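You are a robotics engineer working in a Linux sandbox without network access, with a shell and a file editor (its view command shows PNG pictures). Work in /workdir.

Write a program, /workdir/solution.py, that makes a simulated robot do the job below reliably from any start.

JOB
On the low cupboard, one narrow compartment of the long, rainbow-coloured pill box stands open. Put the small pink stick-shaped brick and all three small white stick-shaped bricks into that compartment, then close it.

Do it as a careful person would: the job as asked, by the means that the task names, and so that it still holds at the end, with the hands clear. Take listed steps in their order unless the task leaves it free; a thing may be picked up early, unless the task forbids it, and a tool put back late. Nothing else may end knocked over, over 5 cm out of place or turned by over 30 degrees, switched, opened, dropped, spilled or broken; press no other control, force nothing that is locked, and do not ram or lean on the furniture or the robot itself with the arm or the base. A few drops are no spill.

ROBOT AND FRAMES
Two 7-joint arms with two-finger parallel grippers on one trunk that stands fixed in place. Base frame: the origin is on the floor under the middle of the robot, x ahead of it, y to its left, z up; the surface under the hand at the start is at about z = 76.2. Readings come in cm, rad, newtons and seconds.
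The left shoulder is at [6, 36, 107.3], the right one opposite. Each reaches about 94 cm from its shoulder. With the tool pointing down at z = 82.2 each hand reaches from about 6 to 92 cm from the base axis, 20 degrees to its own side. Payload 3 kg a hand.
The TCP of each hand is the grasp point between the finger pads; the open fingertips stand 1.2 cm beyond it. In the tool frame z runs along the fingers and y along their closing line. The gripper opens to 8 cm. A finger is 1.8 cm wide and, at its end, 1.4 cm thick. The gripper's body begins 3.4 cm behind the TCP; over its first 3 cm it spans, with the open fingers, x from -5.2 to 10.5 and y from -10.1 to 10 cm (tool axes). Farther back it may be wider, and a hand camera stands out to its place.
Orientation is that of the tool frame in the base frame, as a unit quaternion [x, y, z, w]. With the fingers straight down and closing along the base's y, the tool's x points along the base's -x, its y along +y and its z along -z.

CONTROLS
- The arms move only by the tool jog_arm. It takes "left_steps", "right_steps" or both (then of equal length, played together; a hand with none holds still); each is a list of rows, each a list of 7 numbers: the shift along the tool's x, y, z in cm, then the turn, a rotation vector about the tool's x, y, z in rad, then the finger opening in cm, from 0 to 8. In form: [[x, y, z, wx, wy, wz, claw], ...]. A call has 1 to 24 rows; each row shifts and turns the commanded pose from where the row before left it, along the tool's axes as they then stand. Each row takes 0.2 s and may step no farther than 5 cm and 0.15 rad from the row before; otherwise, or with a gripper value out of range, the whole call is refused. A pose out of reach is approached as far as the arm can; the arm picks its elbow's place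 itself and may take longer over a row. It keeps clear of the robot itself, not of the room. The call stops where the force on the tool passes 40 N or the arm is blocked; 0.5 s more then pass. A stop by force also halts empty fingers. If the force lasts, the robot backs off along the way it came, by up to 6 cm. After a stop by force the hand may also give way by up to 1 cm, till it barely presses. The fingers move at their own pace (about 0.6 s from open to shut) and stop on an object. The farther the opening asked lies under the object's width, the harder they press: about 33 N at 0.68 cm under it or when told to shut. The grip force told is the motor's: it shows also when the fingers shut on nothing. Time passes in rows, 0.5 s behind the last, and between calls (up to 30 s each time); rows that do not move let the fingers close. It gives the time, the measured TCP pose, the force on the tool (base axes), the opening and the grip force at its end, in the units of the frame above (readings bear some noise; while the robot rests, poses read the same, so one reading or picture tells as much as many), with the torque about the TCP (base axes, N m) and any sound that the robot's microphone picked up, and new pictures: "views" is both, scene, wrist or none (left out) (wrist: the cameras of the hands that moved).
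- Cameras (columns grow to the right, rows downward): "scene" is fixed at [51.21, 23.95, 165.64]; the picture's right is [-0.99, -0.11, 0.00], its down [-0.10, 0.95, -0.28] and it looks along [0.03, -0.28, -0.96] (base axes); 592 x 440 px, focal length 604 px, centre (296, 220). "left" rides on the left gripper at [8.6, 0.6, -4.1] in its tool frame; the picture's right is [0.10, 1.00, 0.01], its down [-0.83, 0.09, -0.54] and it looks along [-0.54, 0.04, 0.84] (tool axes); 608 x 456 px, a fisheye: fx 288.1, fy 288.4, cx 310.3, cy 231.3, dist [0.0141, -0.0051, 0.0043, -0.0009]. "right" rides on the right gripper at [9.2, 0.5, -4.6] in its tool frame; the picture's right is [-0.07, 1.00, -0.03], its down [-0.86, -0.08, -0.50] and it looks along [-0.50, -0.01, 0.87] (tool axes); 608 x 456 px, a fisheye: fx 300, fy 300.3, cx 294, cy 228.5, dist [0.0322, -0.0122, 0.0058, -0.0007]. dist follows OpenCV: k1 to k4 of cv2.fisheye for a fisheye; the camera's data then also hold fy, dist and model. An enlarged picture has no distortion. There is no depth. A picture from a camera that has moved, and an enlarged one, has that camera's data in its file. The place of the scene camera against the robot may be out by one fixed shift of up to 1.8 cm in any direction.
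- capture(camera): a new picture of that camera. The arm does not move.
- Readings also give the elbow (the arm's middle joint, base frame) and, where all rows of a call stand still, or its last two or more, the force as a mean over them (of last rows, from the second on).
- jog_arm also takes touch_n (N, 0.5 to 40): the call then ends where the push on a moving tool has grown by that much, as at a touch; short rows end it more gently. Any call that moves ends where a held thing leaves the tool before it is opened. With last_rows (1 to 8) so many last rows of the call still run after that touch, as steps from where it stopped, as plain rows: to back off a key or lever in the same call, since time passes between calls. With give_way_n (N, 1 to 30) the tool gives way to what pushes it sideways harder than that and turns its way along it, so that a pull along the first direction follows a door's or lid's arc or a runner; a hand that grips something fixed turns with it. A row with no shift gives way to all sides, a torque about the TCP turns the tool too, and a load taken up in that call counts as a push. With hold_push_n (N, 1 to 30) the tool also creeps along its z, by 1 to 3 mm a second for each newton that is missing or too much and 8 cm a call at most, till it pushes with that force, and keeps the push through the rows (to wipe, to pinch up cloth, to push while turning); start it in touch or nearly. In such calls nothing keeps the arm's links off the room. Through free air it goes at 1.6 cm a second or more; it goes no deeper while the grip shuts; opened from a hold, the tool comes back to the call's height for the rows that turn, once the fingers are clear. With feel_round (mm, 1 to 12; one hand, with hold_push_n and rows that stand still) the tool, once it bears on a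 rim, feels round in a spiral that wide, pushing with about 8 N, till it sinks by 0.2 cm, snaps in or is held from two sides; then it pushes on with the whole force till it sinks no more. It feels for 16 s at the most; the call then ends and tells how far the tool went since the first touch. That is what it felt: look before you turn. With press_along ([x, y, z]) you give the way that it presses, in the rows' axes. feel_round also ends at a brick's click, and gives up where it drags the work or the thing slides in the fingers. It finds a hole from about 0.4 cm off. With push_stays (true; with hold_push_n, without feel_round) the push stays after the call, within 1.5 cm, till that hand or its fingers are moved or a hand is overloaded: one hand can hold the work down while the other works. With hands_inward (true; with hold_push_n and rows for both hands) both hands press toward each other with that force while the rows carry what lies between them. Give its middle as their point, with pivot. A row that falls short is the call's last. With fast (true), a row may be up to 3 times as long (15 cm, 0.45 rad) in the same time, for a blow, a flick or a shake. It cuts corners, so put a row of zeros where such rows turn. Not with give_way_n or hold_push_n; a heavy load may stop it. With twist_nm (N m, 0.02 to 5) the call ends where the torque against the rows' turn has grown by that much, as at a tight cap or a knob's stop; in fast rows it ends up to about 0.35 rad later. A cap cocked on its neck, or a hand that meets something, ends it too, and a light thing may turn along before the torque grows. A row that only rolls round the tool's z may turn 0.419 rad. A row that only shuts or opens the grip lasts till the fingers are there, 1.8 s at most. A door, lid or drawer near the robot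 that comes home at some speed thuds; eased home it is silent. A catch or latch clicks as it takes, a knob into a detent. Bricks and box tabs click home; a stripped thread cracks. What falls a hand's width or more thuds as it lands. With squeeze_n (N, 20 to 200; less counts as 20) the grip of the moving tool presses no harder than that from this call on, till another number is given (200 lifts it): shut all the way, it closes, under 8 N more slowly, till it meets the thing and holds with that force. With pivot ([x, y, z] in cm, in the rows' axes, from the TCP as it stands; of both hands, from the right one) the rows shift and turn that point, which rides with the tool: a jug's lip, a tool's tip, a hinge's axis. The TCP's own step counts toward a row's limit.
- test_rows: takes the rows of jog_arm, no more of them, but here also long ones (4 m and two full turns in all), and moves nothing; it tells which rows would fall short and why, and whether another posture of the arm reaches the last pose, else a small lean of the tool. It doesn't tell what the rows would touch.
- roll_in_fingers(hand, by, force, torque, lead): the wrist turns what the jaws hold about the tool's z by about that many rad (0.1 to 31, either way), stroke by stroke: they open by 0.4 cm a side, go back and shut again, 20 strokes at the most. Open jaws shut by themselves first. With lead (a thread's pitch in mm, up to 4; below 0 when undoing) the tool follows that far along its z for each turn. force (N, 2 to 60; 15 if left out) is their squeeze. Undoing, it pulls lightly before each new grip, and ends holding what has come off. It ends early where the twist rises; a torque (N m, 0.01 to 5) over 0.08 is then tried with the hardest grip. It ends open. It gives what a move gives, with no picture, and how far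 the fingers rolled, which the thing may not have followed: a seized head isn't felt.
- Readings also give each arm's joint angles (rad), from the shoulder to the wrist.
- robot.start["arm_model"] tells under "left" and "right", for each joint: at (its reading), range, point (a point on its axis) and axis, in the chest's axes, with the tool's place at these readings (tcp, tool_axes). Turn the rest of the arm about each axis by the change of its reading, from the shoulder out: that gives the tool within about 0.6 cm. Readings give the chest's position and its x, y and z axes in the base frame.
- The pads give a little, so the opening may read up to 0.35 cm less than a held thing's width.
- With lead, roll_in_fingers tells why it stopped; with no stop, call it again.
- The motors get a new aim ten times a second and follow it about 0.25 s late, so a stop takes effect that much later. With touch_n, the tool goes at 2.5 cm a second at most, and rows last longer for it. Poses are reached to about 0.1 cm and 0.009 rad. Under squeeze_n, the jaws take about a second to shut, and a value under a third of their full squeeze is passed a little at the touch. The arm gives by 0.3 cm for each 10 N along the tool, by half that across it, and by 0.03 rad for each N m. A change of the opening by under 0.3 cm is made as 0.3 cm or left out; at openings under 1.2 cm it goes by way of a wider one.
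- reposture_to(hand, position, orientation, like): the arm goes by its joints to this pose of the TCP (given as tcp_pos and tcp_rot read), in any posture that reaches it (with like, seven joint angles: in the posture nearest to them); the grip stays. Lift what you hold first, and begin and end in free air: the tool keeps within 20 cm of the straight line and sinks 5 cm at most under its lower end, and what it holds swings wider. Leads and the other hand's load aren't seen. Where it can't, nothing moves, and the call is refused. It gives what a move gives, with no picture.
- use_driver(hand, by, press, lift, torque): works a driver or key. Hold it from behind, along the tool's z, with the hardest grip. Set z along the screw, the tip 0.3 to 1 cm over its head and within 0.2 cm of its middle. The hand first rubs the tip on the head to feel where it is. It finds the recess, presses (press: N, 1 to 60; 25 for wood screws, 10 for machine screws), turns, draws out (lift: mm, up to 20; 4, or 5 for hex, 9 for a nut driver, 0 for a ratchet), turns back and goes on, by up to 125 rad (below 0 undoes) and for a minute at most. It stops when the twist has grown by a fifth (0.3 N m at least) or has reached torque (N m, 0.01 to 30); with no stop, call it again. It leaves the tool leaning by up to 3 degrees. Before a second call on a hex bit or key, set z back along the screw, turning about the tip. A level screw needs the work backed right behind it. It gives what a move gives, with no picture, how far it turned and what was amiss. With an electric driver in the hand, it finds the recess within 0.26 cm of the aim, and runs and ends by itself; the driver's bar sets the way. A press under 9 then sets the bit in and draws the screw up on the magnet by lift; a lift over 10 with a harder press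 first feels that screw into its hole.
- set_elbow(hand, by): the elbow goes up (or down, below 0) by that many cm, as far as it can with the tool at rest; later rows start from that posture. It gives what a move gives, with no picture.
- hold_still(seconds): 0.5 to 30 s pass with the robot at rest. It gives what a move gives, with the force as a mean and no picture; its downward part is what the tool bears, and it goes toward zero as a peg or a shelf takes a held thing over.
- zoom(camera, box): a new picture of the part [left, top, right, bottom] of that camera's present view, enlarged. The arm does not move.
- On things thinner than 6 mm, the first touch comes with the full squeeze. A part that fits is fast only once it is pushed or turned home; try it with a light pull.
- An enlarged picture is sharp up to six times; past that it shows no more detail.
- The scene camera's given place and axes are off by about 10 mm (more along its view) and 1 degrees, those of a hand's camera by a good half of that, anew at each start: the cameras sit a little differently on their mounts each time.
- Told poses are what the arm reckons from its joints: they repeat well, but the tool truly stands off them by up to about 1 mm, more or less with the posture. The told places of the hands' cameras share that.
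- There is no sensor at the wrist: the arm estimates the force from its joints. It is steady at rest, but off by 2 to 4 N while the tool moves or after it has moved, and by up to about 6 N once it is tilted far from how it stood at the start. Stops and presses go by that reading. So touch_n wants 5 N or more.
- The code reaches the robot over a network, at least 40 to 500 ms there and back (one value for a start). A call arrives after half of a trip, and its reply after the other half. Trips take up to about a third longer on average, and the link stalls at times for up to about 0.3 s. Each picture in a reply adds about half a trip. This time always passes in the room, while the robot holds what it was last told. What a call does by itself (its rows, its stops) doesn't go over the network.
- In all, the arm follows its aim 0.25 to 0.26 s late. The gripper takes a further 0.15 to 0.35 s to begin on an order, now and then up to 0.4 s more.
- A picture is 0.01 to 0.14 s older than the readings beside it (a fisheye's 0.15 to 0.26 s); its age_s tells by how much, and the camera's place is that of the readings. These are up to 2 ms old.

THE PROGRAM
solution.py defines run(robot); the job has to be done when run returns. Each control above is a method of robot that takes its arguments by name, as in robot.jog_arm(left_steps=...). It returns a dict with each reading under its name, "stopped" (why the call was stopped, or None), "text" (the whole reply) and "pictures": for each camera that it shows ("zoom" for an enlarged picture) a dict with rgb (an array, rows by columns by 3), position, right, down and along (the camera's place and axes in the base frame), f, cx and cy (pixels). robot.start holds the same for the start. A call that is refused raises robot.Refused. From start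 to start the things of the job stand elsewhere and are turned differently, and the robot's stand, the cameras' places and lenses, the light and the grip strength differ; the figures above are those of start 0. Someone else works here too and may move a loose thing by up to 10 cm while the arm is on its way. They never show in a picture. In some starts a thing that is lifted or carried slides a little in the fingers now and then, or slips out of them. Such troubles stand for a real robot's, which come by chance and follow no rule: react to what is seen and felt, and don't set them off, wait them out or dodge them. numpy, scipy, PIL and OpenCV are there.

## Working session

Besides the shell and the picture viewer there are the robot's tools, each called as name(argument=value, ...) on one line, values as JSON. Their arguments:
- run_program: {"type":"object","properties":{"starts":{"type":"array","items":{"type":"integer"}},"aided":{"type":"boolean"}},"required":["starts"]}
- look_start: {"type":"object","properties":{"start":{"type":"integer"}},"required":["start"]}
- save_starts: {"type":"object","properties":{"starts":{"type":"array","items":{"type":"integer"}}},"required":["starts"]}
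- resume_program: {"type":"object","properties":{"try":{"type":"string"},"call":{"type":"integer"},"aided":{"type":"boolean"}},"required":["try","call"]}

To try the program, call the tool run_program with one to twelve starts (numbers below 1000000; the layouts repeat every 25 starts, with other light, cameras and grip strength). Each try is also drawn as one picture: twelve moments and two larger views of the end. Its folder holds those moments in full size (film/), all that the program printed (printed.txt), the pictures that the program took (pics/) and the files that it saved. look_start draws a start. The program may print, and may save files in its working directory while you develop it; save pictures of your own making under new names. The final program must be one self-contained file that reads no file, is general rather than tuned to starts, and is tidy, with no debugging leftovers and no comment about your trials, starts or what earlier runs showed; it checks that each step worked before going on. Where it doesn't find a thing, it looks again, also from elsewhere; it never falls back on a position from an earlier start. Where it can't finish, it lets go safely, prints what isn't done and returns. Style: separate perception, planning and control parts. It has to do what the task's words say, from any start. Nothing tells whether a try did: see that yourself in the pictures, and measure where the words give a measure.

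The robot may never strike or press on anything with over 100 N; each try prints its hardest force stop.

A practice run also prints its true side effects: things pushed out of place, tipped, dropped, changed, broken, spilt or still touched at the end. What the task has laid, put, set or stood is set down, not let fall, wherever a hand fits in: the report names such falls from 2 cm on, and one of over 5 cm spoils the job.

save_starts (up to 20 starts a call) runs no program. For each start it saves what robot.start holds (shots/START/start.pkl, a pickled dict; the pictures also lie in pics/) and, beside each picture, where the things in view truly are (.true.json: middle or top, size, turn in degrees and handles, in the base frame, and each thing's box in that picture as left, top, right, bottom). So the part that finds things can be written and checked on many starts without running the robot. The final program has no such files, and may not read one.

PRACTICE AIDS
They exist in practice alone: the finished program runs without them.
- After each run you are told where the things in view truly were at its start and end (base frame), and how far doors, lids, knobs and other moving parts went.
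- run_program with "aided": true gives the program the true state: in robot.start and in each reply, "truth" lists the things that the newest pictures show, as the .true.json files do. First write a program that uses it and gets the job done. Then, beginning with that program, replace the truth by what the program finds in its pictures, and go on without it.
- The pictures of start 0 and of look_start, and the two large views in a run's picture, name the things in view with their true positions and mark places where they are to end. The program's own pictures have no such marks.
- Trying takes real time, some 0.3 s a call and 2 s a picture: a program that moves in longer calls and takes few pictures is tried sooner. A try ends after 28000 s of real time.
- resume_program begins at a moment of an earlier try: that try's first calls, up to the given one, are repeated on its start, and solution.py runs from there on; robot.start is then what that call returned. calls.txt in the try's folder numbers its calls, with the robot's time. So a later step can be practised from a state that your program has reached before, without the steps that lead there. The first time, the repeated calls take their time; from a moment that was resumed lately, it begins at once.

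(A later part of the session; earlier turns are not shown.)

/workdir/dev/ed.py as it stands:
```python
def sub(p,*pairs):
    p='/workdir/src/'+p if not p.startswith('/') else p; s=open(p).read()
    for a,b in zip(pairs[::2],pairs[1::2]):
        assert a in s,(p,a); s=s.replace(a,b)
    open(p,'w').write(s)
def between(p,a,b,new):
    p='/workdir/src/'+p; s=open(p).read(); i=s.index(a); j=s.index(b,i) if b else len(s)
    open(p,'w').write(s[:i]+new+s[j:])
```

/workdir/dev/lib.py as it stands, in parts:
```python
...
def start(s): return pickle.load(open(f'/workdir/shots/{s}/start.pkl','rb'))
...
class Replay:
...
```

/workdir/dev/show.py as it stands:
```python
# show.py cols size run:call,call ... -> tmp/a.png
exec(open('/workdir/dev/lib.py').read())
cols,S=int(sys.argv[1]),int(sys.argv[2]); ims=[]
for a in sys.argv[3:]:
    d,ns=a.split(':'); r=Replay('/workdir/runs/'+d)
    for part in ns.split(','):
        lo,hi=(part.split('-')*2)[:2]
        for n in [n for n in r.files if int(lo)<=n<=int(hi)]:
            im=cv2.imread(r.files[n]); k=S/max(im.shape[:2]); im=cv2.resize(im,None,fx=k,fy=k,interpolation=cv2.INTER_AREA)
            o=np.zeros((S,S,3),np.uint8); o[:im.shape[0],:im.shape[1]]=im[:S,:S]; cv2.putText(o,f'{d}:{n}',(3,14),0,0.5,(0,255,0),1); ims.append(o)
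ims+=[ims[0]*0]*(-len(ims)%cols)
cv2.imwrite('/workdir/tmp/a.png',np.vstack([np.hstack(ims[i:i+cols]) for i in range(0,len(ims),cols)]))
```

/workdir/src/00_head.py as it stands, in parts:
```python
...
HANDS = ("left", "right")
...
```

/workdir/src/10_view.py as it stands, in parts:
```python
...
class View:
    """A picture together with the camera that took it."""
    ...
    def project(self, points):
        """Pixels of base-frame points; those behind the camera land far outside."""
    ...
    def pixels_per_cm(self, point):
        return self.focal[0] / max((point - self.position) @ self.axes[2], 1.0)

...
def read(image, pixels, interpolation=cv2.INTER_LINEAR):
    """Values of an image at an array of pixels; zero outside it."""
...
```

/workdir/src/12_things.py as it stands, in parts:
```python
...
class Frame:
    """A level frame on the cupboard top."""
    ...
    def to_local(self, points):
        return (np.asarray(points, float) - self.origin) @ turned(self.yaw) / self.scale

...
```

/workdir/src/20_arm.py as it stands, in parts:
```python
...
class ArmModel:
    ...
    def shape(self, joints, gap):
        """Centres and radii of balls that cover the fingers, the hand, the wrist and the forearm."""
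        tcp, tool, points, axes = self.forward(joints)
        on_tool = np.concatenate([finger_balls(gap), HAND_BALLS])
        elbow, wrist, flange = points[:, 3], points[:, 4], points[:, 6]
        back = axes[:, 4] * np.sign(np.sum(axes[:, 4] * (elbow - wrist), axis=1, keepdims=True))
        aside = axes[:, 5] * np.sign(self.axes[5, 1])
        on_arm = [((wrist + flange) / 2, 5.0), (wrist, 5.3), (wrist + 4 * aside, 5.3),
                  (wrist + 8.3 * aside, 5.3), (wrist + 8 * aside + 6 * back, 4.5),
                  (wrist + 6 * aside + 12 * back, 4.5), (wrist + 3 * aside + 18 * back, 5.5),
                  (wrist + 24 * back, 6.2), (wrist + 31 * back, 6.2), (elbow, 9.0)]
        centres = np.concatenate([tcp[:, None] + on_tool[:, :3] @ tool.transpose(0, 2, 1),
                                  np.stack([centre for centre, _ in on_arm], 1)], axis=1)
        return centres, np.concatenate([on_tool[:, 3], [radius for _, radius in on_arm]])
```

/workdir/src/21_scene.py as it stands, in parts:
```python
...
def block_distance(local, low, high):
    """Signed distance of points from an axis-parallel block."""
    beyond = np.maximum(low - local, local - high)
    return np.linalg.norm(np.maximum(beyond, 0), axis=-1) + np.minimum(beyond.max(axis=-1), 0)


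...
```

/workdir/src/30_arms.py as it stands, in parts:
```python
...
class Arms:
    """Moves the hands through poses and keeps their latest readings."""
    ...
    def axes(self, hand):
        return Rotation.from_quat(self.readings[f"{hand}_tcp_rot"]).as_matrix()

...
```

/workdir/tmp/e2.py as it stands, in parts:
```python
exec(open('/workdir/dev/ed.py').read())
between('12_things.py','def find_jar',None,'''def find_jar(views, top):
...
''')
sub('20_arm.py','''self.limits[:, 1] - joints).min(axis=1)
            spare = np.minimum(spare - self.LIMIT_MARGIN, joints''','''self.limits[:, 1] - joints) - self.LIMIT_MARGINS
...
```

run_program(starts=[0,1,8,9,17,19], aided=true)

```text
start 0: the program ran to its end; ended at 283 s after 172 calls; force stops 0; side effects: none; picture: runs/011_start0/film.png
truly, at the start (base frame, cm): four-stud brick middle [66.4, -11.5, 76.4], turned -98.0 degrees; parts box top [57.6, 9.8, 76.3], turned -70.0 degrees; four-stud brick middle [42.7, 20.3, 76.4], turned -117.0 degrees; four-stud brick middle [75.5, 3.1, 76.4], turned 163.0 degrees; four-stud brick middle [47.7, 13.1, 76.4], turned 96.0 degrees; flip middle [60.8, 11.0, 80.2], turned to 125.0 degrees (shut 0.0, open 125.0); lid middle [51.5, -16.9, 92.9], turned -130.0 degrees; glass storage jar middle [51.5, -16.9, 84.3], turned -130.0 degrees; kitchen scale middle [49.0, 42.0, 77.0], turned -92.0 degrees; kitchen scale tare button middle [40.2, 36.7, 78.1], slid to -0.0 (shut 0.0, open 0.2); square brick middle [65.5, 40.0, 76.8], turned 86.0 degrees; wide brick middle [66.0, 36.2, 76.8], turned 109.0 degrees; wide brick middle [65.0, 43.8, 76.8], turned 88.0 degrees; flip middle [54.8, 17.1, 78.6], turned to -0.0 degrees (shut 0.0, open 125.0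); square brick middle [67.8, 40.0, 76.8], turned 84.0 degrees; three-stud brick middle [68.5, 36.5, 76.8], turned 82.0 degrees
truly, at the end (base frame, cm): four-stud brick middle [66.4, -11.5, 76.4], turned -98.0 degrees; parts box top [57.6, 9.8, 76.3], turned -70.0 degrees; four-stud brick middle [57.7, 9.3, 76.8], turned -160.0 degrees; four-stud brick middle [75.5, 3.1, 76.4], turned 163.0 degrees; four-stud brick middle [57.2, 10.2, 76.8], turned 19.0 degrees; flip middle [60.8, 11.0, 80.2], turned to 125.0 degrees (shut 0.0, open 125.0); kitchen scale tare button middle [40.2, 36.7, 78.1], slid to -0.0 (shut 0.0, open 0.2); kitchen scale middle [49.0, 42.0, 77.0], turned -92.0 degrees; lid middle [51.5, -17.0, 92.9], turned -132.0 degrees; flip middle [54.8, 17.1, 78.6], turned to -0.0 degrees (shut 0.0, open 125.0); flip middle [55.7, 14.7, 78.6], turned to -0.0 degrees (shut 0.0, open 125.0); wide brick middle [65.0, 43.8, 76.8], turned 88.0 degrees; square brick middle [65.5, 40.0, 76.8], turned 86.0 degrees; wide brick middle [66.0, 36.2, 76.8], turned 109.0 degrees
truly, parts that move: flip turns from 0 (shut) to 125 (open) degrees: 125 at the start, 125 to 125 on the way, 125 at the end; kitchen scale tare button slides from 0 (shut) to 2 (open) mm: -0 at the start, -0 to -0 on the way, -0 at the end; flip turns from 0 (shut) to 125 (open) degrees: -0 at the start, -0 to -0 on the way, -0 at the end; flip turns from 0 (shut) to 125 (open) degrees: -0 at the start, -0 to -0 on the way, -0 at the end; flip turns from 0 (shut) to 125 (open) degrees: -0 at the start, -0 to -0 on the way, -0 at the end; flip turns from 0 (shut) to 125 (open) degrees: -0 at the start, -0 to -0 on the way, -0 at the end; flip turns from 0 (shut) to 125 (open) degrees: -0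 at the start, -0 to -0 on the way, -0 at the end; flip turns from 0 (shut) to 125 (open) degrees: -0 at the start, -0 to -0 on the way, -0 at the end
Looking again: a finger came down on something beside a pink brick
Looking again: the left hand stopped short: out of reach
Looking again: the left hand stopped short: out of reach
Looking again: the left hand stopped short: out of reach
Looking again: the left hand stopped short: out of reach
Looking again: the left hand stopped short: out of reach
Looking again: the left hand stopped short: out of reach
Looking again: the left hand stopped short: out of reach
Looking again: the left hand stopped short: out of reach
Looking again: the left hand stopped short: out of reach
Looking again: the left hand stopped short: out of reach
Looking again: the left hand stopped short: out of reach
Not done: a pink brick is not in the compartment; a white brick is not in the compartment; the lid is not shut.

start 1: the program ran to its end; ended at 297 s after 145 calls; force stops 0; side effects: none; picture: runs/011_start1/film.png
truly, at the start (base frame, cm): four-stud brick middle [53.4, 14.0, 75.8], turned 152.0 degrees; parts box top [69.9, 6.7, 75.6], turned 143.0 degrees; four-stud brick middle [85.3, 3.0, 75.8], turned 77.0 degrees; four-stud brick middle [77.9, -7.0, 75.8], turned -138.0 degrees; four-stud brick middle [61.7, 4.0, 75.8], turned 142.0 degrees; flip middle [67.9, 4.0, 79.6], turned to 125.0 degrees (shut 0.0, open 125.0); wide brick middle [57.7, 33.2, 76.2], turned 155.0 degrees; three-stud brick middle [59.3, 35.2, 76.2], turned 128.0 degrees; square brick middle [54.6, 35.5, 76.2], turned 132.0 degrees; square brick middle [56.2, 37.2, 76.2], turned 130.0 degrees; wide brick middle [60.7,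 37.0, 76.2], turned 148.0 degrees; sorting tray middle [56.2, 37.4, 76.6], turned 142.0 degrees; square brick middle [57.7, 39.3, 76.2], turned 129.0 degrees; wide brick middle [51.5, 37.7, 76.2], turned 134.0 degrees; wide brick middle [53.3, 39.8, 76.2], turned 146.0 degrees; four-stud brick middle [54.8, 41.8, 76.2], turned 141.0 degrees
truly, at the end (base frame, cm): four-stud brick middle [70.5, 6.2, 76.2], turned 48.0 degrees; parts box top [70.0, 6.8, 75.6], turned 143.0 degrees; four-stud brick middle [69.3, 7.2, 76.2], turned 54.0 degrees; four-stud brick middle [70.3, 6.6, 76.8], turned 55.0 degrees; four-stud brick middle [70.0, 6.8, 76.2], turned -133.0 degrees; flip middle [70.0, 6.8, 77.9], turned to -0.0 degrees (shut 0.0, open 125.0)
truly, parts that move: flip turns from 0 (shut) to 125 (open) degrees: 125 at the start, -0 to 125 on the way, -0 at the end; flip turns from 0 (shut) to 125 (open) degrees: 125 at the start, 125 to 125 on the way, 125 at the end; flip turns from 0 (shut) to 125 (open) degrees: -0 at the start, -0 to -0 on the way, -0 at the end; kitchen scale tare button slides from 0 (shut) to 2 (open) mm: -0 at the start, -0 to -0 on the way, -0 at the end; flip turns from 0 (shut) to 125 (open) degrees: -0 at the start, -0 to -0 on the way, -0 at the end; flip turns from 0 (shut) to 125 (open) degrees: -0 at the start, -0 to -0 on the way, -0 at the end; flip turns from 0 (shut) to 125 (open) degrees: -0 at the start, -0 to -0 on the way, -0 at the end; flip turns from 0 (shut) to 125 (open) degrees: -0 at the start, -0 to -0 on the way, -0 at the end
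The four bricks are in the compartment and its lid is shut.

start 8: the program ran to its end; ended at 282 s after 164 calls; force stops 0; side effects: none; picture: runs/011_start8/film.png
truly, at the start (base frame, cm): four-stud brick middle [44.8, -3.9, 76.6], turned 9.0 degrees; parts box top [47.7, -16.5, 76.5], turned 177.0 degrees; four-stud brick middle [50.6, 14.8, 76.6], turned -43.0 degrees; four-stud brick middle [72.3, -10.0, 76.6], turned 13.0 degrees; four-stud brick middle [44.9, 2.0, 76.6], turned 93.0 degrees; flip middle [47.6, -19.9, 80.4], turned to 125.0 degrees (shut 0.0, open 125.0); lid middle [50.2, -37.9, 93.0], turned -107.0 degrees; glass storage jar middle [50.2, -37.9, 84.5], turned -107.0 degrees; closed brick ring middle [68.7, 14.3, 76.6], turned -79.0 degrees; wide brick middle [64.2, 24.2, 77.0], turned 107.0 degrees; three-stud brick middle [66.7, 24.3, 77.0], turned 79.0 degrees; wide brick middle [69.0, 24.5, 77.0], turned 100.0 degrees; flip middle [55.5, -16.8, 78.7], turned to -0.0 degrees (shut 0.0, open 125.0); flip middle [52.9, -16.7, 78.7], turned to -0.0 degrees (shut 0.0, open 125.0); square brick middle [63.9, 28.1, 77.0], turned 83.0 degrees; square brick middle [66.2, 27.9, 77.0], turned 81.0 degrees
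truly, at the end (base frame, cm): four-stud brick middle [48.3, -16.6, 77.6], turned 87.0 degrees; parts box top [47.8, -16.5, 76.5], turned 177.0 degrees; four-stud brick middle [48.2, -16.7, 77.0], turned -93.0 degrees; four-stud brick middle [47.2, -16.7, 77.6], turned -93.0 degrees; four-stud brick middle [47.1, -16.5, 77.0], turned 83.0 degrees; flip middle [47.8, -16.4, 78.7], turned to -0.0 degrees (shut 0.0, open 125.0); lid middle [50.2, -37.9, 93.0], turned -107.0 degrees; glass storage jar middle [50.2, -37.9, 84.5], turned -107.0 degrees
truly, parts that move: flip turns from 0 (shut) to 125 (open) degrees: 125 at the start, 125 to 125 on the way, 125 at the end; flip turns from 0 (shut) to 125 (open) degrees: -0 at the start, -0 to -0 on the way, -0 at the end; flip turns from 0 (shut) to 125 (open) degrees: -0 at the start, -0 to -0 on the way, -0 at the end; flip turns from 0 (shut) to 125 (open) degrees: -0 at the start, -0 to -0 on the way, -0 at the end; flip turns from 0 (shut) to 125 (open) degrees: -0 at the start, -0 to -0 on the way, -0 at the end; flip turns from 0 (shut) to 125 (open) degrees: -0 at the start, -0 to -0 on the way, -0 at the end; kitchen scale tare button slides from 0 (shut) to 2 (open) mm: -0 at the start, -0 to -0 on the way, -0 at the end; flip turns from 0 (shut) to 125 (open) degrees: -0 at the start, -0 to -0 on the way, -0 at the end
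Looking again: a finger came down on something beside a white brick
Looking again: a finger came down on something beside a white brick
The four bricks are in the compartment and its lid is shut.

start 9: the program ran to its end; ended at 349 s after 196 calls; force stops 0; side effects: none; picture: runs/011_start9/film.png
truly, at the start (base frame, cm): four-stud brick middle [65.5, -20.8, 76.2], turned 103.0 degrees; parts box top [60.2, 13.9, 76.1], turned -85.0 degrees; four-stud brick middle [40.6, 17.6, 76.2], turned 105.0 degrees; four-stud brick middle [56.4, 4.4, 76.2], turned -104.0 degrees; four-stud brick middle [48.6, 10.0, 76.2], turned 92.0 degrees; flip middle [63.6, 14.3, 80.0], turned to 125.0 degrees (shut 0.0, open 125.0); lid middle [53.6, -23.8, 92.6], turned -81.0 degrees; glass storage jar middle [53.6, -23.8, 84.1], turned -81.0 degrees; square brick middle [70.3, -14.0, 76.6], turned 87.0 degrees; three-stud brick middle [73.2, -14.1, 76.6], turned 82.0 degrees; four-stud brick middle [70.3, -8.1, 76.6], turned 89.0 degrees; sorting tray middle [72.8, -11.0, 77.0], turned 92.0 degrees; six-stud brick middle [75.5, -13.9, 76.6], turned 98.0 degrees; six-stud brick middle [72.7, -8.0, 76.6], turned 96.0 degrees; four-stud brick middle [75.4, -7.9, 76.6], turned 100.0 degrees; kitchen scale tare button middle [40.9, 31.2, 77.8], slid to -0.0 (shut 0.0, open 0.2)
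truly, at the end (base frame, cm): four-stud brick middle [60.3, 14.5, 77.2], turned -175.0 degrees; parts box top [60.2, 13.9, 76.1], turned -85.0 degrees; four-stud brick middle [60.4, 13.6, 77.2], turned -179.0 degrees; four-stud brick middle [60.1, 13.4, 76.6], turned -176.0 degrees; four-stud brick middle [60.1, 14.3, 76.6], turned 179.0 degrees; flip middle [60.1, 13.9, 78.3], turned to -0.0 degrees (shut 0.0, open 125.0); lid middle [53.6, -23.8, 92.6], turned -81.0 degrees
truly, parts that move: flip turns from 0 (shut) to 125 (open) degrees: 125 at the start, -0 to 125 on the way, -0 at the end; kitchen scale tare button slides from 0 (shut) to 2 (open) mm: -0 at the start, -0 to -0 on the way, -0 at the end; flip turns from 0 (shut) to 125 (open) degrees: 125 at the start, -0 to 125 on the way, -0 at the end; flip turns from 0 (shut) to 125 (open) degrees: -0 at the start, -0 to -0 on the way, -0 at the end; flip turns from 0 (shut) to 125 (open) degrees: -0 at the start, -0 to -0 on the way, -0 at the end; flip turns from 0 (shut) to 125 (open) degrees: -0 at the start, -0 to -0 on the way, -0 at the end; flip turns from 0 (shut) to 125 (open) degrees: -0 at the start, -0 to -0 on the way, -0 at the end; flip turns from 0 (shut) to 125 (open) degrees: -0 at the start, -0 to -0 on the way, -0 at the end
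Looking again: a pink brick is not where it was seen
The four bricks are in the compartment and its lid is shut.

start 17: the program ran to its end; ended at 250 s after 146 calls; force stops 1, the hardest at 40 N; side effects: none; picture: runs/011_start17/film.png
truly, at the start (base frame, cm): four-stud brick middle [38.6, -28.0, 75.5], turned 60.0 degrees; parts box top [47.0, -36.2, 75.3], turned 68.0 degrees; four-stud brick middle [36.7, -46.4, 75.5], turned 170.0 degrees; four-stud brick middle [43.3, -51.5, 75.5], turned -20.0 degrees; four-stud brick middle [37.5, -35.3, 75.5], turned 88.0 degrees; flip middle [43.8, -34.9, 79.3], turned to 125.0 degrees (shut 0.0, open 125.0); lid middle [42.8, -72.4, 91.9], turned -86.0 degrees; flip middle [44.1, -43.4, 77.6], turned to -0.0 degrees (shut 0.0, open 125.0); glass storage jar middle [42.8, -72.4, 83.4], turned -86.0 degrees; flip middle [45.1, -41.0, 77.6], turned to -0.0 degrees (shut 0.0, open 125.0); kitchen scale middle [42.3, -4.3, 76.1], turned -97.0 degrees; flip middle [46.1, -38.6, 77.6], turned to -0.0 degrees (shut 0.0, open 125.0); wide brick middle [58.7, -7.1, 75.9], turned 80.0 degrees; square brick middle [58.6, -10.9, 75.9], turned 78.0 degrees; kitchen scale tare button middle [33.0, -8.7, 77.1], slid to -0.0 (shut 0.0, open 0.2); wide brick middle [58.6, -14.8, 75.9], turned 102.0 degrees
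truly, at the end (base frame, cm): four-stud brick middle [46.7, -36.9, 76.4], turned -23.0 degrees; parts box top [47.3, -36.3, 75.3], turned 67.0 degrees; four-stud brick middle [48.0, -35.6, 75.9], turned -23.0 degrees; four-stud brick middle [47.8, -36.2, 76.3], turned 147.0 degrees; flip middle [47.4, -36.3, 77.6], turned to -0.0 degrees (shut 0.0, open 125.0); lid middle [42.8, -72.4, 91.9], turned -86.0 degrees; glass storage jar middle [42.8, -72.4, 83.4], turned -86.0 degrees; flip middle [44.4, -43.5, 77.6], turned to -0.0 degrees (shut 0.0, open 125.0); square brick middle [57.2, -60.9, 75.9], turned 82.0 degrees; flip middle [45.4, -41.1, 77.6], turned to -0.0 degrees (shut 0.0, open 125.0); four-stud brick middle [57.6, -55.0, 75.9], turned 84.0 degrees; three-stud brick middle [60.0, -61.2, 75.9], turned 78.0 degrees; flip middle [46.4, -38.7, 77.6], turned to -0.0 degrees (shut 0.0, open 125.0); sorting tray middle [59.9, -58.1, 76.3], turned 88.0 degrees; six-stud brick middle [60.0, -55.1, 75.9], turned 92.0 degrees
truly, parts that move: flip turns from 0 (shut) to 125 (open) degrees: 125 at the start, 125 to 125 on the way, 125 at the end; flip turns from 0 (shut) to 125 (open) degrees: -0 at the start, -0 to -0 on the way, -0 at the end; flip turns from 0 (shut) to 125 (open) degrees: -0 at the start, -0 to -0 on the way, -0 at the end; flip turns from 0 (shut) to 125 (open) degrees: -0 at the start, -0 to -0 on the way, -0 at the end; kitchen scale tare button slides from 0 (shut) to 2 (open) mm: -0 at the start, -0 to -0 on the way, -0 at the end; flip turns from 0 (shut) to 125 (open) degrees: -0 at the start, -0 to -0 on the way, -0 at the end; flip turns from 0 (shut) to 125 (open) degrees: -0 at the start, -0 to -0 on the way, -0 at the end; flip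 turns from 0 (shut) to 125 (open) degrees: -0 at the start, -0 to -0 on the way, -0 at the end
Looking again: a white brick is not where it was seen
The four bricks are in the compartment and its lid is shut.

start 19: the program ran to its end; ended at 229 s after 140 calls; force stops 0; side effects: none; picture: runs/011_start19/film.png
truly, at the start (base frame, cm): four-stud brick middle [61.5, -1.1, 75.4], turned -9.0 degrees; parts box top [63.7, -18.9, 75.3], turned -43.0 degrees; four-stud brick middle [51.6, -0.3, 75.4], turned 109.0 degrees; four-stud brick middle [71.3, -6.8, 75.4], turned -139.0 degrees; four-stud brick middle [57.0, -4.4, 75.4], turned 128.0 degrees; flip middle [66.0, -16.4, 79.2], turned to 125.0 degrees (shut 0.0, open 125.0); closed brick ring middle [66.6, 16.7, 75.4], turned -33.0 degrees; wide brick middle [59.9, 24.9, 75.8], turned 142.0 degrees; three-stud brick middle [61.9, 26.5, 75.8], turned 114.0 degrees; wide brick middle [63.7, 27.9, 75.8], turned 135.0 degrees; lid middle [80.3, -34.6, 91.8], turned -7.0 degrees; square brick middle [57.4, 27.9, 75.8], turned 118.0 degrees; brick roof slab middle [78.6, 6.7, 75.4], turned -103.0 degrees; square brick middle [59.4, 29.1, 75.8], turned 116.0 degrees; sorting tray middle [59.5, 29.3, 76.2], turned 128.0 degrees; square brick middle [61.4, 30.9, 75.8], turned 115.0 degrees
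truly, at the end (base frame, cm): four-stud brick middle [63.4, -18.4, 75.8], turned 48.0 degrees; parts box top [63.7, -18.9, 75.3], turned -43.0 degrees; four-stud brick middle [63.3, -18.5, 76.4], turned 47.0 degrees; four-stud brick middle [64.3, -19.3, 76.4], turned -133.0 degrees; four-stud brick middle [64.3, -18.9, 75.8], turned 47.0 degrees; flip middle [63.6, -18.9, 77.5], turned to -0.0 degrees (shut 0.0, open 125.0)
truly, parts that move: flip turns from 0 (shut) to 125 (open) degrees: 125 at the start, -0 to 125 on the way, -0 at the end; flip turns from 0 (shut) to 125 (open) degrees: 125 at the start, -0 to 125 on the way, -0 at the end; flip turns from 0 (shut) to 125 (open) degrees: -0 at the start, -0 to -0 on the way, -0 at the end; flip turns from 0 (shut) to 125 (open) degrees: -0 at the start, -0 to -0 on the way, -0 at the end; flip turns from 0 (shut) to 125 (open) degrees: -0 at the start, -0 to -0 on the way, -0 at the end; flip turns from 0 (shut) to 125 (open) degrees: -0 at the start, -0 to -0 on the way, -0 at the end; flip turns from 0 (shut) to 125 (open) degrees: -0 at the start, -0 to -0 on the way, -0 at the end; flip turns from 0 (shut) to 125 (open) degrees: -0 at the start, -0 to -0 on the way, -0 at the end
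Looking again: a white brick is not where it was seen
The four bricks are in the compartment and its lid is shut.
```

```bash
cd /workdir; grep -n -m1 -B14 -A16 "! take" runs/011_start0/log.txt | cut -c1-250; echo; grep -n -B9 "! take" runs/011_start8/log.txt | cut -c1-230; echo; grep -n -B6 -A6 "40 N\|passed" runs/011_start17/log.txt | cut -c1-260; grep real runs/011*/log.txt
```

```text
89-[54]      > hover [[pink([ 66.55 -11.56  76.2 ] 82 q1.00 err[ 0.15 -0.06] 0), white([75.77  3.11 76.2 ] 162 q1.00 err[0.27 0.01] -1)]]
90-[54]       grips [G(left P([ 66.55 -11.56  77.43] 82 0) gap1.6 skew=0 direct=True), G(left P([ 66.55 -11.6   77.53] 82 -7) gap1.6 skew=0 direct=True)]116 (0.7s)
91-[54]       route [P([ 55.98   8.65 121.2 ] 199 0), P([ 33.57 -40.86 121.2 ] 170 0), P([ 33.57 -40.86 121.2 ] 170 0)] (0.1s)
92-[55]         jog r 24 [45.87, -13.63, 121.07] F [-1.6, -1.5, 0.4] gap 1.28 t 79.9  
93-[56]         jog r 11 [33.55, -40.93, 121.1] F [-1.6, -0.2, 1.8] gap 1.28 t 82.7  
94-[56]       unwind right [ 0.28 -0.94 -0.28  2.45 -0.22  1.6   0.28] (0.0s)
95-[56]       route [P([ 66.55 -11.56  81.13] 82 0)] (0.6s)
96-[57]         jog l 1 [24.0, 57.5, 120.97] F [-1.2, 0.8, 0.2] gap 1.73 t 85.8  
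97-[58]         jog l 24 [54.76, 7.13, 91.96] F [0.3, 0.1, -0.6] gap 1.73 t 91.2  
98-[59]         jog l 9 [66.45, -11.62, 81.17] F [-0.4, 0.1, -0.7] gap 1.73 t 94.3  
99-[60]      refit_brick pink([ 66.37 -11.64  76.2 ] 83 q0.97 err[-0.03 -0.14] 1) (0.0s)
100-[61]        jog l 5 [66.31, -11.72, 78.5] F [-2.1, 0.3, 0.9] gap 1.73 t 97.0  
101-[62]        jog l 22 [66.67, -12.05, 78.65] F [-2.9, 0.6, -0.1] gap 1.73 t 99.9 stopped in row 12 (left hand): the arm was blocked (forearm on something outside); the commanded pose is now the measured one 
102-[62]     settle 1.22 (0.0s)
103:[62]     ! take a finger came down on something beside a pink brick
104-[62]    ! stow a finger came down on something beside a pink brick
105-[62]   ! work a finger came down on something beside a pink brick
106-[62]  > work []
107-[62]   > back_off []
108-[63]      jog l 3 [66.62, -11.99, 80.99] F [-1.4, 2.0, -1.0] gap 1.73 t 101.1  
109-[63]   > survey []
110-[63]    route [P([ 54.29  33.86 112.2 ] 185 0)] (0.4s)
111-[64]      jog l 21 [54.03, 34.04, 111.77] F [-0.8, 0.5, -1.4] gap 1.73 t 107.0  
112-[65]      jog l 1 [53.91, 34.15, 111.74] F [-0.7, 0.5, -0.8] gap 7.99 t 109.3  
113-[65]    unwind left [ 0.06 -0.24 -0.02  2.22  0.    1.15  0.13] (0.0s)
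114-[65]    route [P([ 33.57 -40.86 121.2 ] 170 0), P([ 58.12  -9.98 121.2 ] 185 0), P([ 58.12  -9.98 112.2 ] 185 0)] (0.0s)
115-[66]      jog r 19 [57.98, -9.89, 112.27] F [-1.5, 1.0, -1.4] gap 1.28 t 113.8  
116-[67]      jog r 1 [58.02, -9.88, 112.22] F [-0.9, 0.6, -1.7] gap 7.97 t 115.3  
117-[67]    unwind right [ 0.51  0.07 -0.04  1.85  0.01  1.22  0.37] (0.0s)
118-[70]     fit_box [F([57.62  9.95 76.2 ] 290.0 s0.995), 0.99]err[0.02 0.15 0.06] 0.0 (0.1s)
119-[70]     find_top F([57.67 12.21 76.2 ] 5.0 s1.000) (0.4s)

118-[71]      > hover [[white([72.78 -9.88 76.37] 13 q0.99 err[0.48 0.12] -0)]]
119-[71]       grips [G(left P([72.87 -9.86 77.83] 193 -21) gap1.3 skew=0 direct=True), G(left P([72.88 -9.88 77.83] 183 -21) gap1.7 skew=10 direct=True)]39 (0.9s)
120-[71]       route [P([72.87 -9.86 81.53] 193 -21)] (1.5s)
121-[72]         jog l 1 [48.3, -14.82, 81.21] F [0.1, -1.9, -1.4] gap 1.25 t 110.6  
122-[73]         jog l 20 [72.8, -9.93, 81.47] F [0.5, -0.3, -0.1] gap 1.25 t 115.4  
123-[74]      refit_brick white([ 72.38 -10.07  76.37] 13 q0.86 err[ 0.08 -0.07] -0) (0.0s)
124-[75]        jog l 5 [72.44, -10.08, 78.68] F [0.1, -0.8, 0.2] gap 1.25 t 117.8  
125-[76]        jog l 22 [72.47, -10.13, 78.33] F [0.2, 0.0, 1.5] gap 1.25 t 120.4 stopped in row 10 (left hand): the force on the tool changed by as much as was asked; the commanded pose now lies on the row's line, as far along a
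126-[76]     settle 0.50 (0.0s)
127:[76]     ! take a finger came down on something beside a white brick
--
152-[93]         jog r 21 [31.34, -66.14, 109.4] F [-0.7, -0.8, -0.3] gap 7.99 t 146.9  
153-[93]       unwind right [-0.44 -0.53 -0.39  2.5  -0.21  1.15  0.17] (0.0s)
154-[93]       route [P([ 72.58 -10.02  81.53] 193 -21)] (0.9s)
155-[94]         jog l 1 [52.59, 22.52, 112.38] F [0.4, -0.6, -0.1] gap 1.32 t 150.5  
156-[95]         jog l 18 [72.43, -10.1, 81.34] F [-0.4, -1.3, 1.0] gap 1.32 t 154.9  
157-[96]      refit_brick white([ 72.36 -10.09  76.37] 13 q0.86 err[ 0.06 -0.09] -0) (0.0s)
158-[97]        jog l 5 [72.44, -10.06, 78.77] F [1.0, -0.5, 1.1] gap 1.32 t 157.1  
159-[98]        jog l 22 [72.52, -10.12, 78.29] F [1.2, -1.2, 1.0] gap 1.32 t 160.2 stopped in row 12 (left hand): the force on the tool changed by as much as was asked; the commanded pose now lies on the row's line, as far along 
160-[98]     settle 0.46 (0.0s)
161:[98]     ! take a finger came down on something beside a white brick

163-[99]       route [P([ 48.21 -37.22  86.12] 157 28), P([ 51.95 -31.82  86.12] 123 31), P([ 37.69 -35.43  86.12] 88 35), P([ 37.69 -35.43  80.32] 88 35)] (1.5s)
164-[100]         jog r 1 [48.21, -37.21, 86.11] F [2.7, 0.5, -2.6] gap 3.96 t 169.9  
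165-[101]         jog r 17 [37.74, -35.43, 80.27] F [-2.1, 1.3, -0.3] gap 3.96 t 173.8  
166-[102]      refit_brick white([ 37.36 -35.34  75.11] 88 q0.99 err[-0.14 -0.04] -0) (0.0s)
167-[103]       jog r 1 [37.71, -35.46, 80.29] F [-1.8, 1.1, -0.2] gap 1.56 t 175.6  
168-[104]        jog r 5 [37.41, -35.48, 77.5] F [-2.0, -0.4, -0.9] gap 1.56 t 177.5  
169:[105]        jog r 22 [37.39, -35.46, 76.64] F [-0.2, 1.3, -1.5] gap 1.56 t 180.4 stopped in row 12 (right hand): the force on the tool passed its limit at 40 N (the readings are from after the stop); the commanded pose is now the measured one 
170-[105]     settle 0.02 (0.0s)
171-[106]       jog r 1 [37.38, -35.45, 76.75] F [-1.0, 0.9, -2.5] gap 1.56 t 181.2  
172-[107]       jog r 1 [37.37, -35.44, 76.75] F [-1.2, 0.9, -2.5] gap 0.58 t 183.1  
173-[108]       jog r 3 [37.39, -35.48, 80.36] F [0.0, 0.6, -4.1] gap 0.6 t 184.2  
174-[108]    > put_in []
175-[108]     route [P([ 37.35 -35.48  80.34] 88 35), P([ 34.25 -44.95  80.34] 123 35), P([ 49.14 -36.41  80.34] 158 35), P([ 49.14 -36.41  80.32] 158 35)] (0.2s)
runs/011_start0/log.txt:[172] real 331.3472490310669
runs/011_start1/log.txt:[145] real 331.07133507728577
runs/011_start17/log.txt:[146] real 289.8649961948395
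runs/011_start19/log.txt:[140] real 264.81215047836304
runs/011_start8/log.txt:[164] real 328.54188299179077
runs/011_start9/log.txt:[196] real 389.5080888271332
```

```bash
cd /workdir; grep -n "find_jar" runs/011_start0/log.txt | cut -c1-150; grep -n -m2 -B7 "! work the left" runs/011_start0/log.txt | cut -c1-200; python - <<'E'
exec(open('dev/lib.py').read())
r=Replay('runs/011_start0'); a=Arms(r)
q=np.array(r.rec[62][2]['left_joint angles']); print(q)
c,rad=a.models['left'].shape(q[None],1.7); c=c[0]
loc=np.stack([np.linalg.norm(c[:,:2]-[51.5,-16.9],axis=1),c[:,2]-76.15],-1); d=block_distance(loc,-99,[5,18])-rad
print(d[-12:]); print(c[-10:])
top=Frame(np.array([57.67,12.21,76.2]),np.radians(5)); print(21.5-top.to_local(c)[-14:,0]-rad[-14:]); print(top.to_local(c)[-10:])
print(r.rec[62][2]['left_elbow'])
E
ls runs/011_start0/film; grep -n "^ *6[12]\b" runs/011_start0/calls.txt | cut -c1-200
```

```text
8:[5]     find_jar [[ 51.81 -16.87  75.97], 0.94][array([0.31, 0.03])] (0.2s)
22:[12]     find_jar [[ 51.4  -17.09  76.02], 0.96][array([-0.1 , -0.19])] (0.1s)
120:[70]     find_jar [[ 51.67 -17.39  76.2 ], 0.97][array([ 0.17, -0.39])] (0.1s)
158:[88]     find_jar [[ 51.65 -17.02  76.2 ], 0.99][array([ 0.15, -0.02])] (0.1s)
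196:[106]     find_jar [[ 51.67 -17.37  76.2 ], 0.95][array([ 0.17, -0.37])] (0.1s)
234:[124]     find_jar [[ 51.64 -16.98  76.2 ], 0.98][array([0.14, 0.02])] (0.1s)
272:[142]     find_jar [[ 51.63 -17.4   76.2 ], 0.97][array([ 0.13, -0.4 ])] (0.1s)
310:[160]     find_jar [[ 51.65 -16.97  76.2 ], 0.99][array([0.15, 0.03])] (0.1s)
131-[79]       route [P([ 66.47 -11.55  81.13] 62 0)] (0.4s)
132-[80]         jog l 1 [53.93, 34.18, 111.73] F [-1.1, 0.7, -0.1] gap 2.53 t 126.9  
133-[81]         jog l 22 [66.67, -11.77, 81.77] F [-2.9, 1.0, -0.1] gap 2.53 t 132.2  
134-[81]       ! hover the left hand stopped short: out of reach
135-[81]      ! aim the left hand stopped short: out of reach
136-[81]     ! take the left hand stopped short: out of reach
137-[81]    ! stow the left hand stopped short: out of reach
138:[81]   ! work the left hand stopped short: out of reach
139-[81]  > work []
140-[81]   > back_off []
141-[81]   > survey []
142-[81]    route [P([ 53.76  33.95 112.2 ] 185 0)] (0.4s)
143-[82]      jog l 22 [53.48, 34.24, 111.54] F [-0.4, 0.3, -0.3] gap 2.53 t 137.7  
144-[82]    ! survey the left hand stopped short: out of reach
145:[82]   ! work the left hand stopped short: out of reach
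[ 0.51  1.12  0.26  1.06 -0.28  0.97 -0.92]
[ 6.76  9.1   4.37  5.24  8.86 12.92 15.5  17.26 18.73 21.68 28.04 31.16]
[[ 63.36  -8.78  93.94]
 [ 60.18  -5.61  99.21]
 [ 63.01  -2.78  99.22]
 [ 66.06   0.26  99.22]
 [ 62.3    3.59 102.52]
 [ 57.35   5.72 105.83]
 [ 51.69   7.14 109.14]
 [ 46.03   8.56 112.44]
 [ 41.9   12.69 116.3 ]
 [ 32.81  18.51 113.76]]
[ 9.9   9.94  9.98 10.04 12.66 15.25 12.18  8.89 13.14 17.89 22.4  27.22 30.97 36.71]
[[  3.84 -21.41  17.74]
 [  0.95 -17.97  23.01]
 [  4.02 -15.4   23.02]
 [  7.31 -12.64  23.02]
 [  3.86  -8.99  26.32]
 [ -0.89  -6.44  29.63]
 [ -6.4   -4.53  32.94]
 [-11.92  -2.62  36.24]
 [-15.67   1.85  40.1 ]
 [-24.21   8.45  37.56]]
[32.8, 18.52, 113.7]
00_0s.png
01_17s.png
02_41s.png
03_58s.png
04_80s.png
05_97s.png
06_124s.png
07_147s.png
08_176s.png
09_212s.png
10_254s.png
11_283s.png
61:61 97.0 s jog_arm
62:62 99.9 s jog_arm
```

View /workdir/runs/011_start0/film.png

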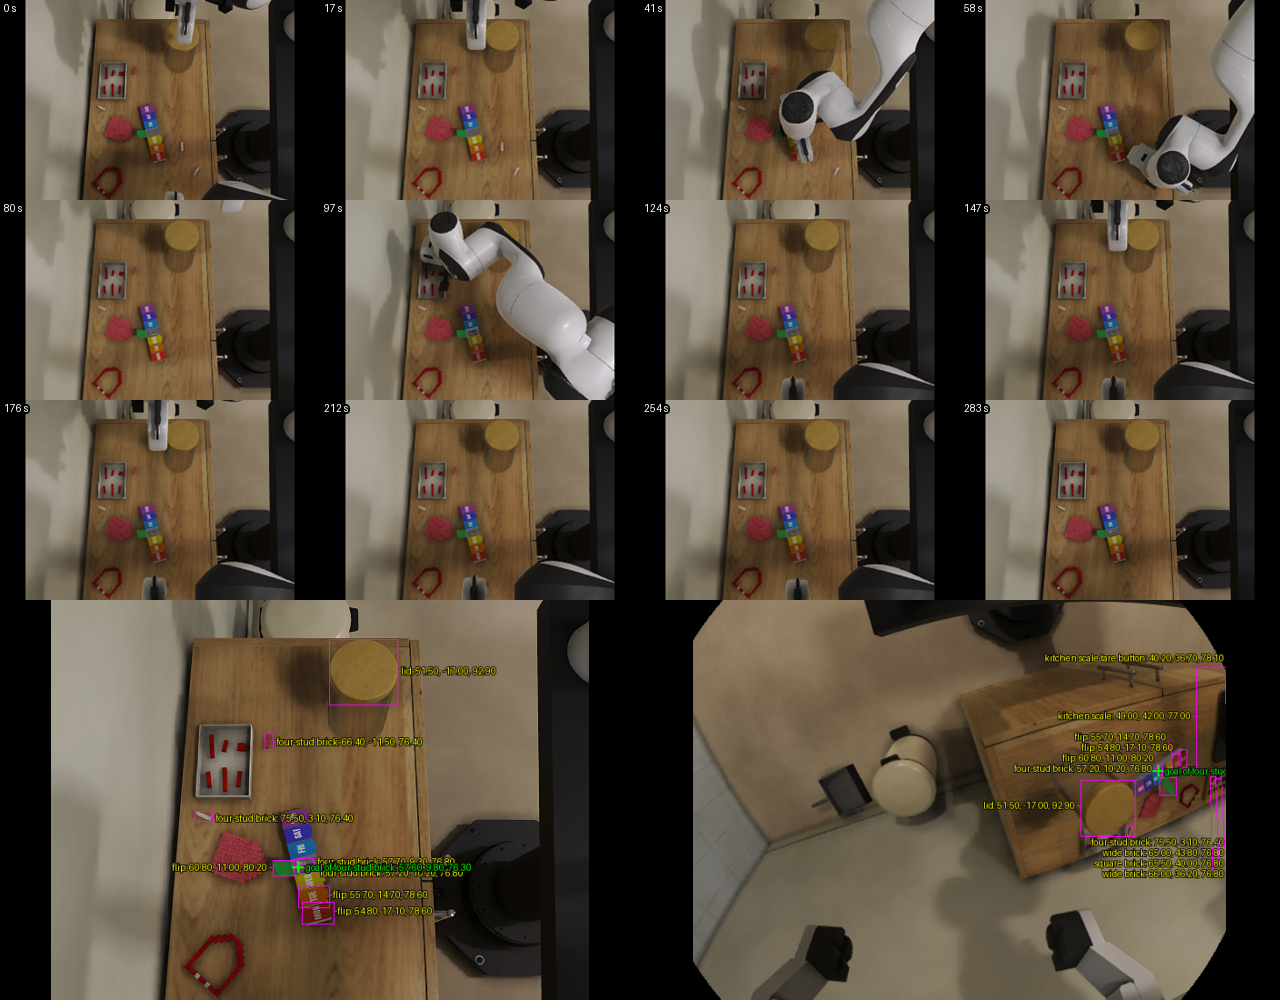

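```bash
cd /workdir; python - <<'E'
exec(open('dev/ed.py').read())
sub('20_arm.py','aside = axes[:, 5] * np.sign(self.axes[5, 1])','aside = -axes[:, 5] * np.sign(self.axes[5, 1] * self.points[0, 1])    # the forearm bulges inward')
E
cat > dev/ov.py <<'E'
exec(open('/workdir/dev/lib.py').read())
ims=[]
for a_ in sys.argv[1:]:
    d,k=a_.split(':'); r=Replay('/workdir/runs/'+d); a=Arms(r); v=View(r.start['pictures']['scene'])
    f=glob.glob(f'/workdir/runs/{d}/film/{int(k):02d}_*')[0]; t=float(f.split('_')[-1][:-5]); im=cv2.imread(f); S=900/v.size[0]; im=cv2.resize(im,(900,int(v.size[1]*S)))
    st=min((x[2] for x in r.rec if isinstance(x[2],dict) and 'left_tcp_pos' in x[2]),key=lambda s:abs(s['clock']-t))
    for h in HANDS:
        c,rad=a.models[h].shape(np.array([st[h+'_joint angles']]),st[h+'_finger_gap'])
        for p,R in zip(c[0],rad):
            if R>1.5: cv2.circle(im,tuple((v.project(p)*S).astype(int).tolist()),int(R*S*v.pixels_per_cm(p)),(0,255,0),1)
    ims.append(im[:660])
cv2.imwrite('/workdir/tmp/a.png',np.hstack(ims))
E
python dev/ov.py 011_start0:5 011_start0:2
```

```text
(no output)
```

View /workdir/tmp/a.png

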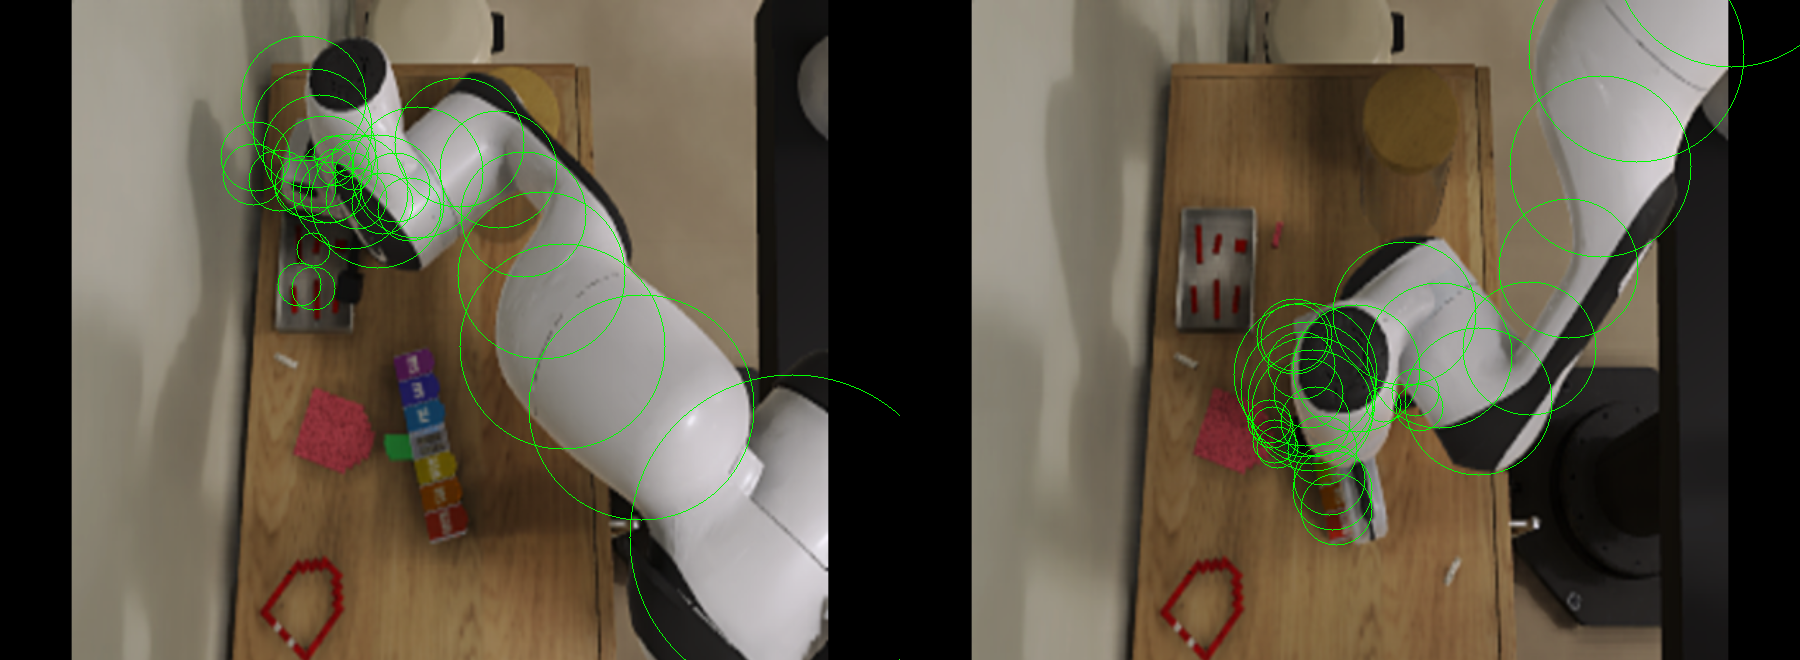

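```bash
cd /workdir; python - <<'E'
exec(open('dev/lib.py').read())
r=Replay('runs/011_start0'); a=Arms(r)
q=np.array(r.rec[62][2]['left_joint angles'])
c,rad=a.models['left'].shape(q[None],1.7); c=c[0]
loc=np.stack([np.linalg.norm(c[:,:2]-[51.5,-16.9],axis=1),c[:,2]-76.15],-1); d=block_distance(loc,-99,[5,18])-rad
print(d[-10:])
S=set()
for d in glob.glob('runs/011*'):
    for x in Replay(d).rec:
        if isinstance(x[2],dict) and x[2].get('stopped'): S.add(x[2]['stopped'].split('hand)')[-1])
print(*S,sep='\n')
r=Replay('runs/011_start17')
for n in (104,105,106): print({k[6:]:v for k,v in r.rec[n][2].items() if k.startswith('right_')})
E
grep -n "grips\|settle" runs/011_start8/log.txt | tail -8 | cut -c1-200; python dev/show.py 2 700 011_start8:74 011_start17:102
```

```text
[ 4.37  5.24  2.02 -0.12  4.86 10.48 15.85 21.68 28.04 31.16]
: the force on the tool passed its limit at 40 N (the readings are from after the stop); the commanded pose is now the measured one
: the force on the tool changed by as much as was asked; the commanded pose now lies on the row's line, as far along as the tool got
: the arm was blocked (forearm on something outside); the commanded pose is now the measured one
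{'tcp_pos': [37.41, -35.48, 77.5], 'tcp_rot': [0.686, 0.662, 0.218, -0.211], 'contact_force': [-2.0, -0.4, -0.9], 'torque': [0.13, -0.04, -0.05], 'finger_gap': 1.56, 'grip_force': 0.1, 'joint angles': [-0.405, 0.244, 0.243, 2.758, 1.206, 0.595, 0.278], 'elbow': [21.0, -40.29, 136.0]}
{'tcp_pos': [37.39, -35.46, 76.64], 'tcp_rot': [0.686, 0.662, 0.217, -0.212], 'contact_force': [-0.2, 1.3, -1.5], 'torque': [0.01, 0.05, 0.07], 'finger_gap': 1.56, 'grip_force': 0.2, 'joint angles': [-0.405, 0.279, 0.244, 2.744, 1.227, 0.581, 0.248], 'elbow': [21.89, -40.6, 135.49]}
{'tcp_pos': [37.38, -35.45, 76.75], 'tcp_rot': [0.686, 0.662, 0.218, -0.211], 'contact_force': [-1.0, 0.9, -2.5], 'torque': [0.1, 0.01, -0.05], 'finger_gap': 1.56, 'grip_force': 0.0, 'joint angles': [-0.405, 0.276, 0.244, 2.747, 1.225, 0.581, 0.251], 'elbow': [21.81, -40.6, 135.5]}
119:[71]       grips [G(left P([72.87 -9.86 77.83] 193 -21) gap1.3 skew=0 direct=True), G(left P([72.88 -9.88 77.83] 183 -21) gap1.7 skew=10 direct=True)]39 (0.9s)
126:[76]     settle 0.50 (0.0s)
150:[92]       grips [G(left P([ 72.58 -10.02  77.83] 193 -21) gap1.3 skew=0 direct=True), G(right P([ 72.58 -10.02  77.83] 193 -21) gap1.3 skew=0 direct=True)]39 (0.8s)
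160:[98]     settle 0.46 (0.0s)
184:[113]       grips [G(left P([ 72.59 -10.05  77.83] 173 -21) gap2.1 skew=20 direct=True), G(right P([ 72.59 -10.05  77.83] 173 -21) gap2.1 skew=20 direct=True)]37 (0.9s)
194:[119]     settle -0.02 (0.0s)
205:[126]     settle 0.05 (0.0s)
249:[159]     settle 0.02 (0.0s)
```

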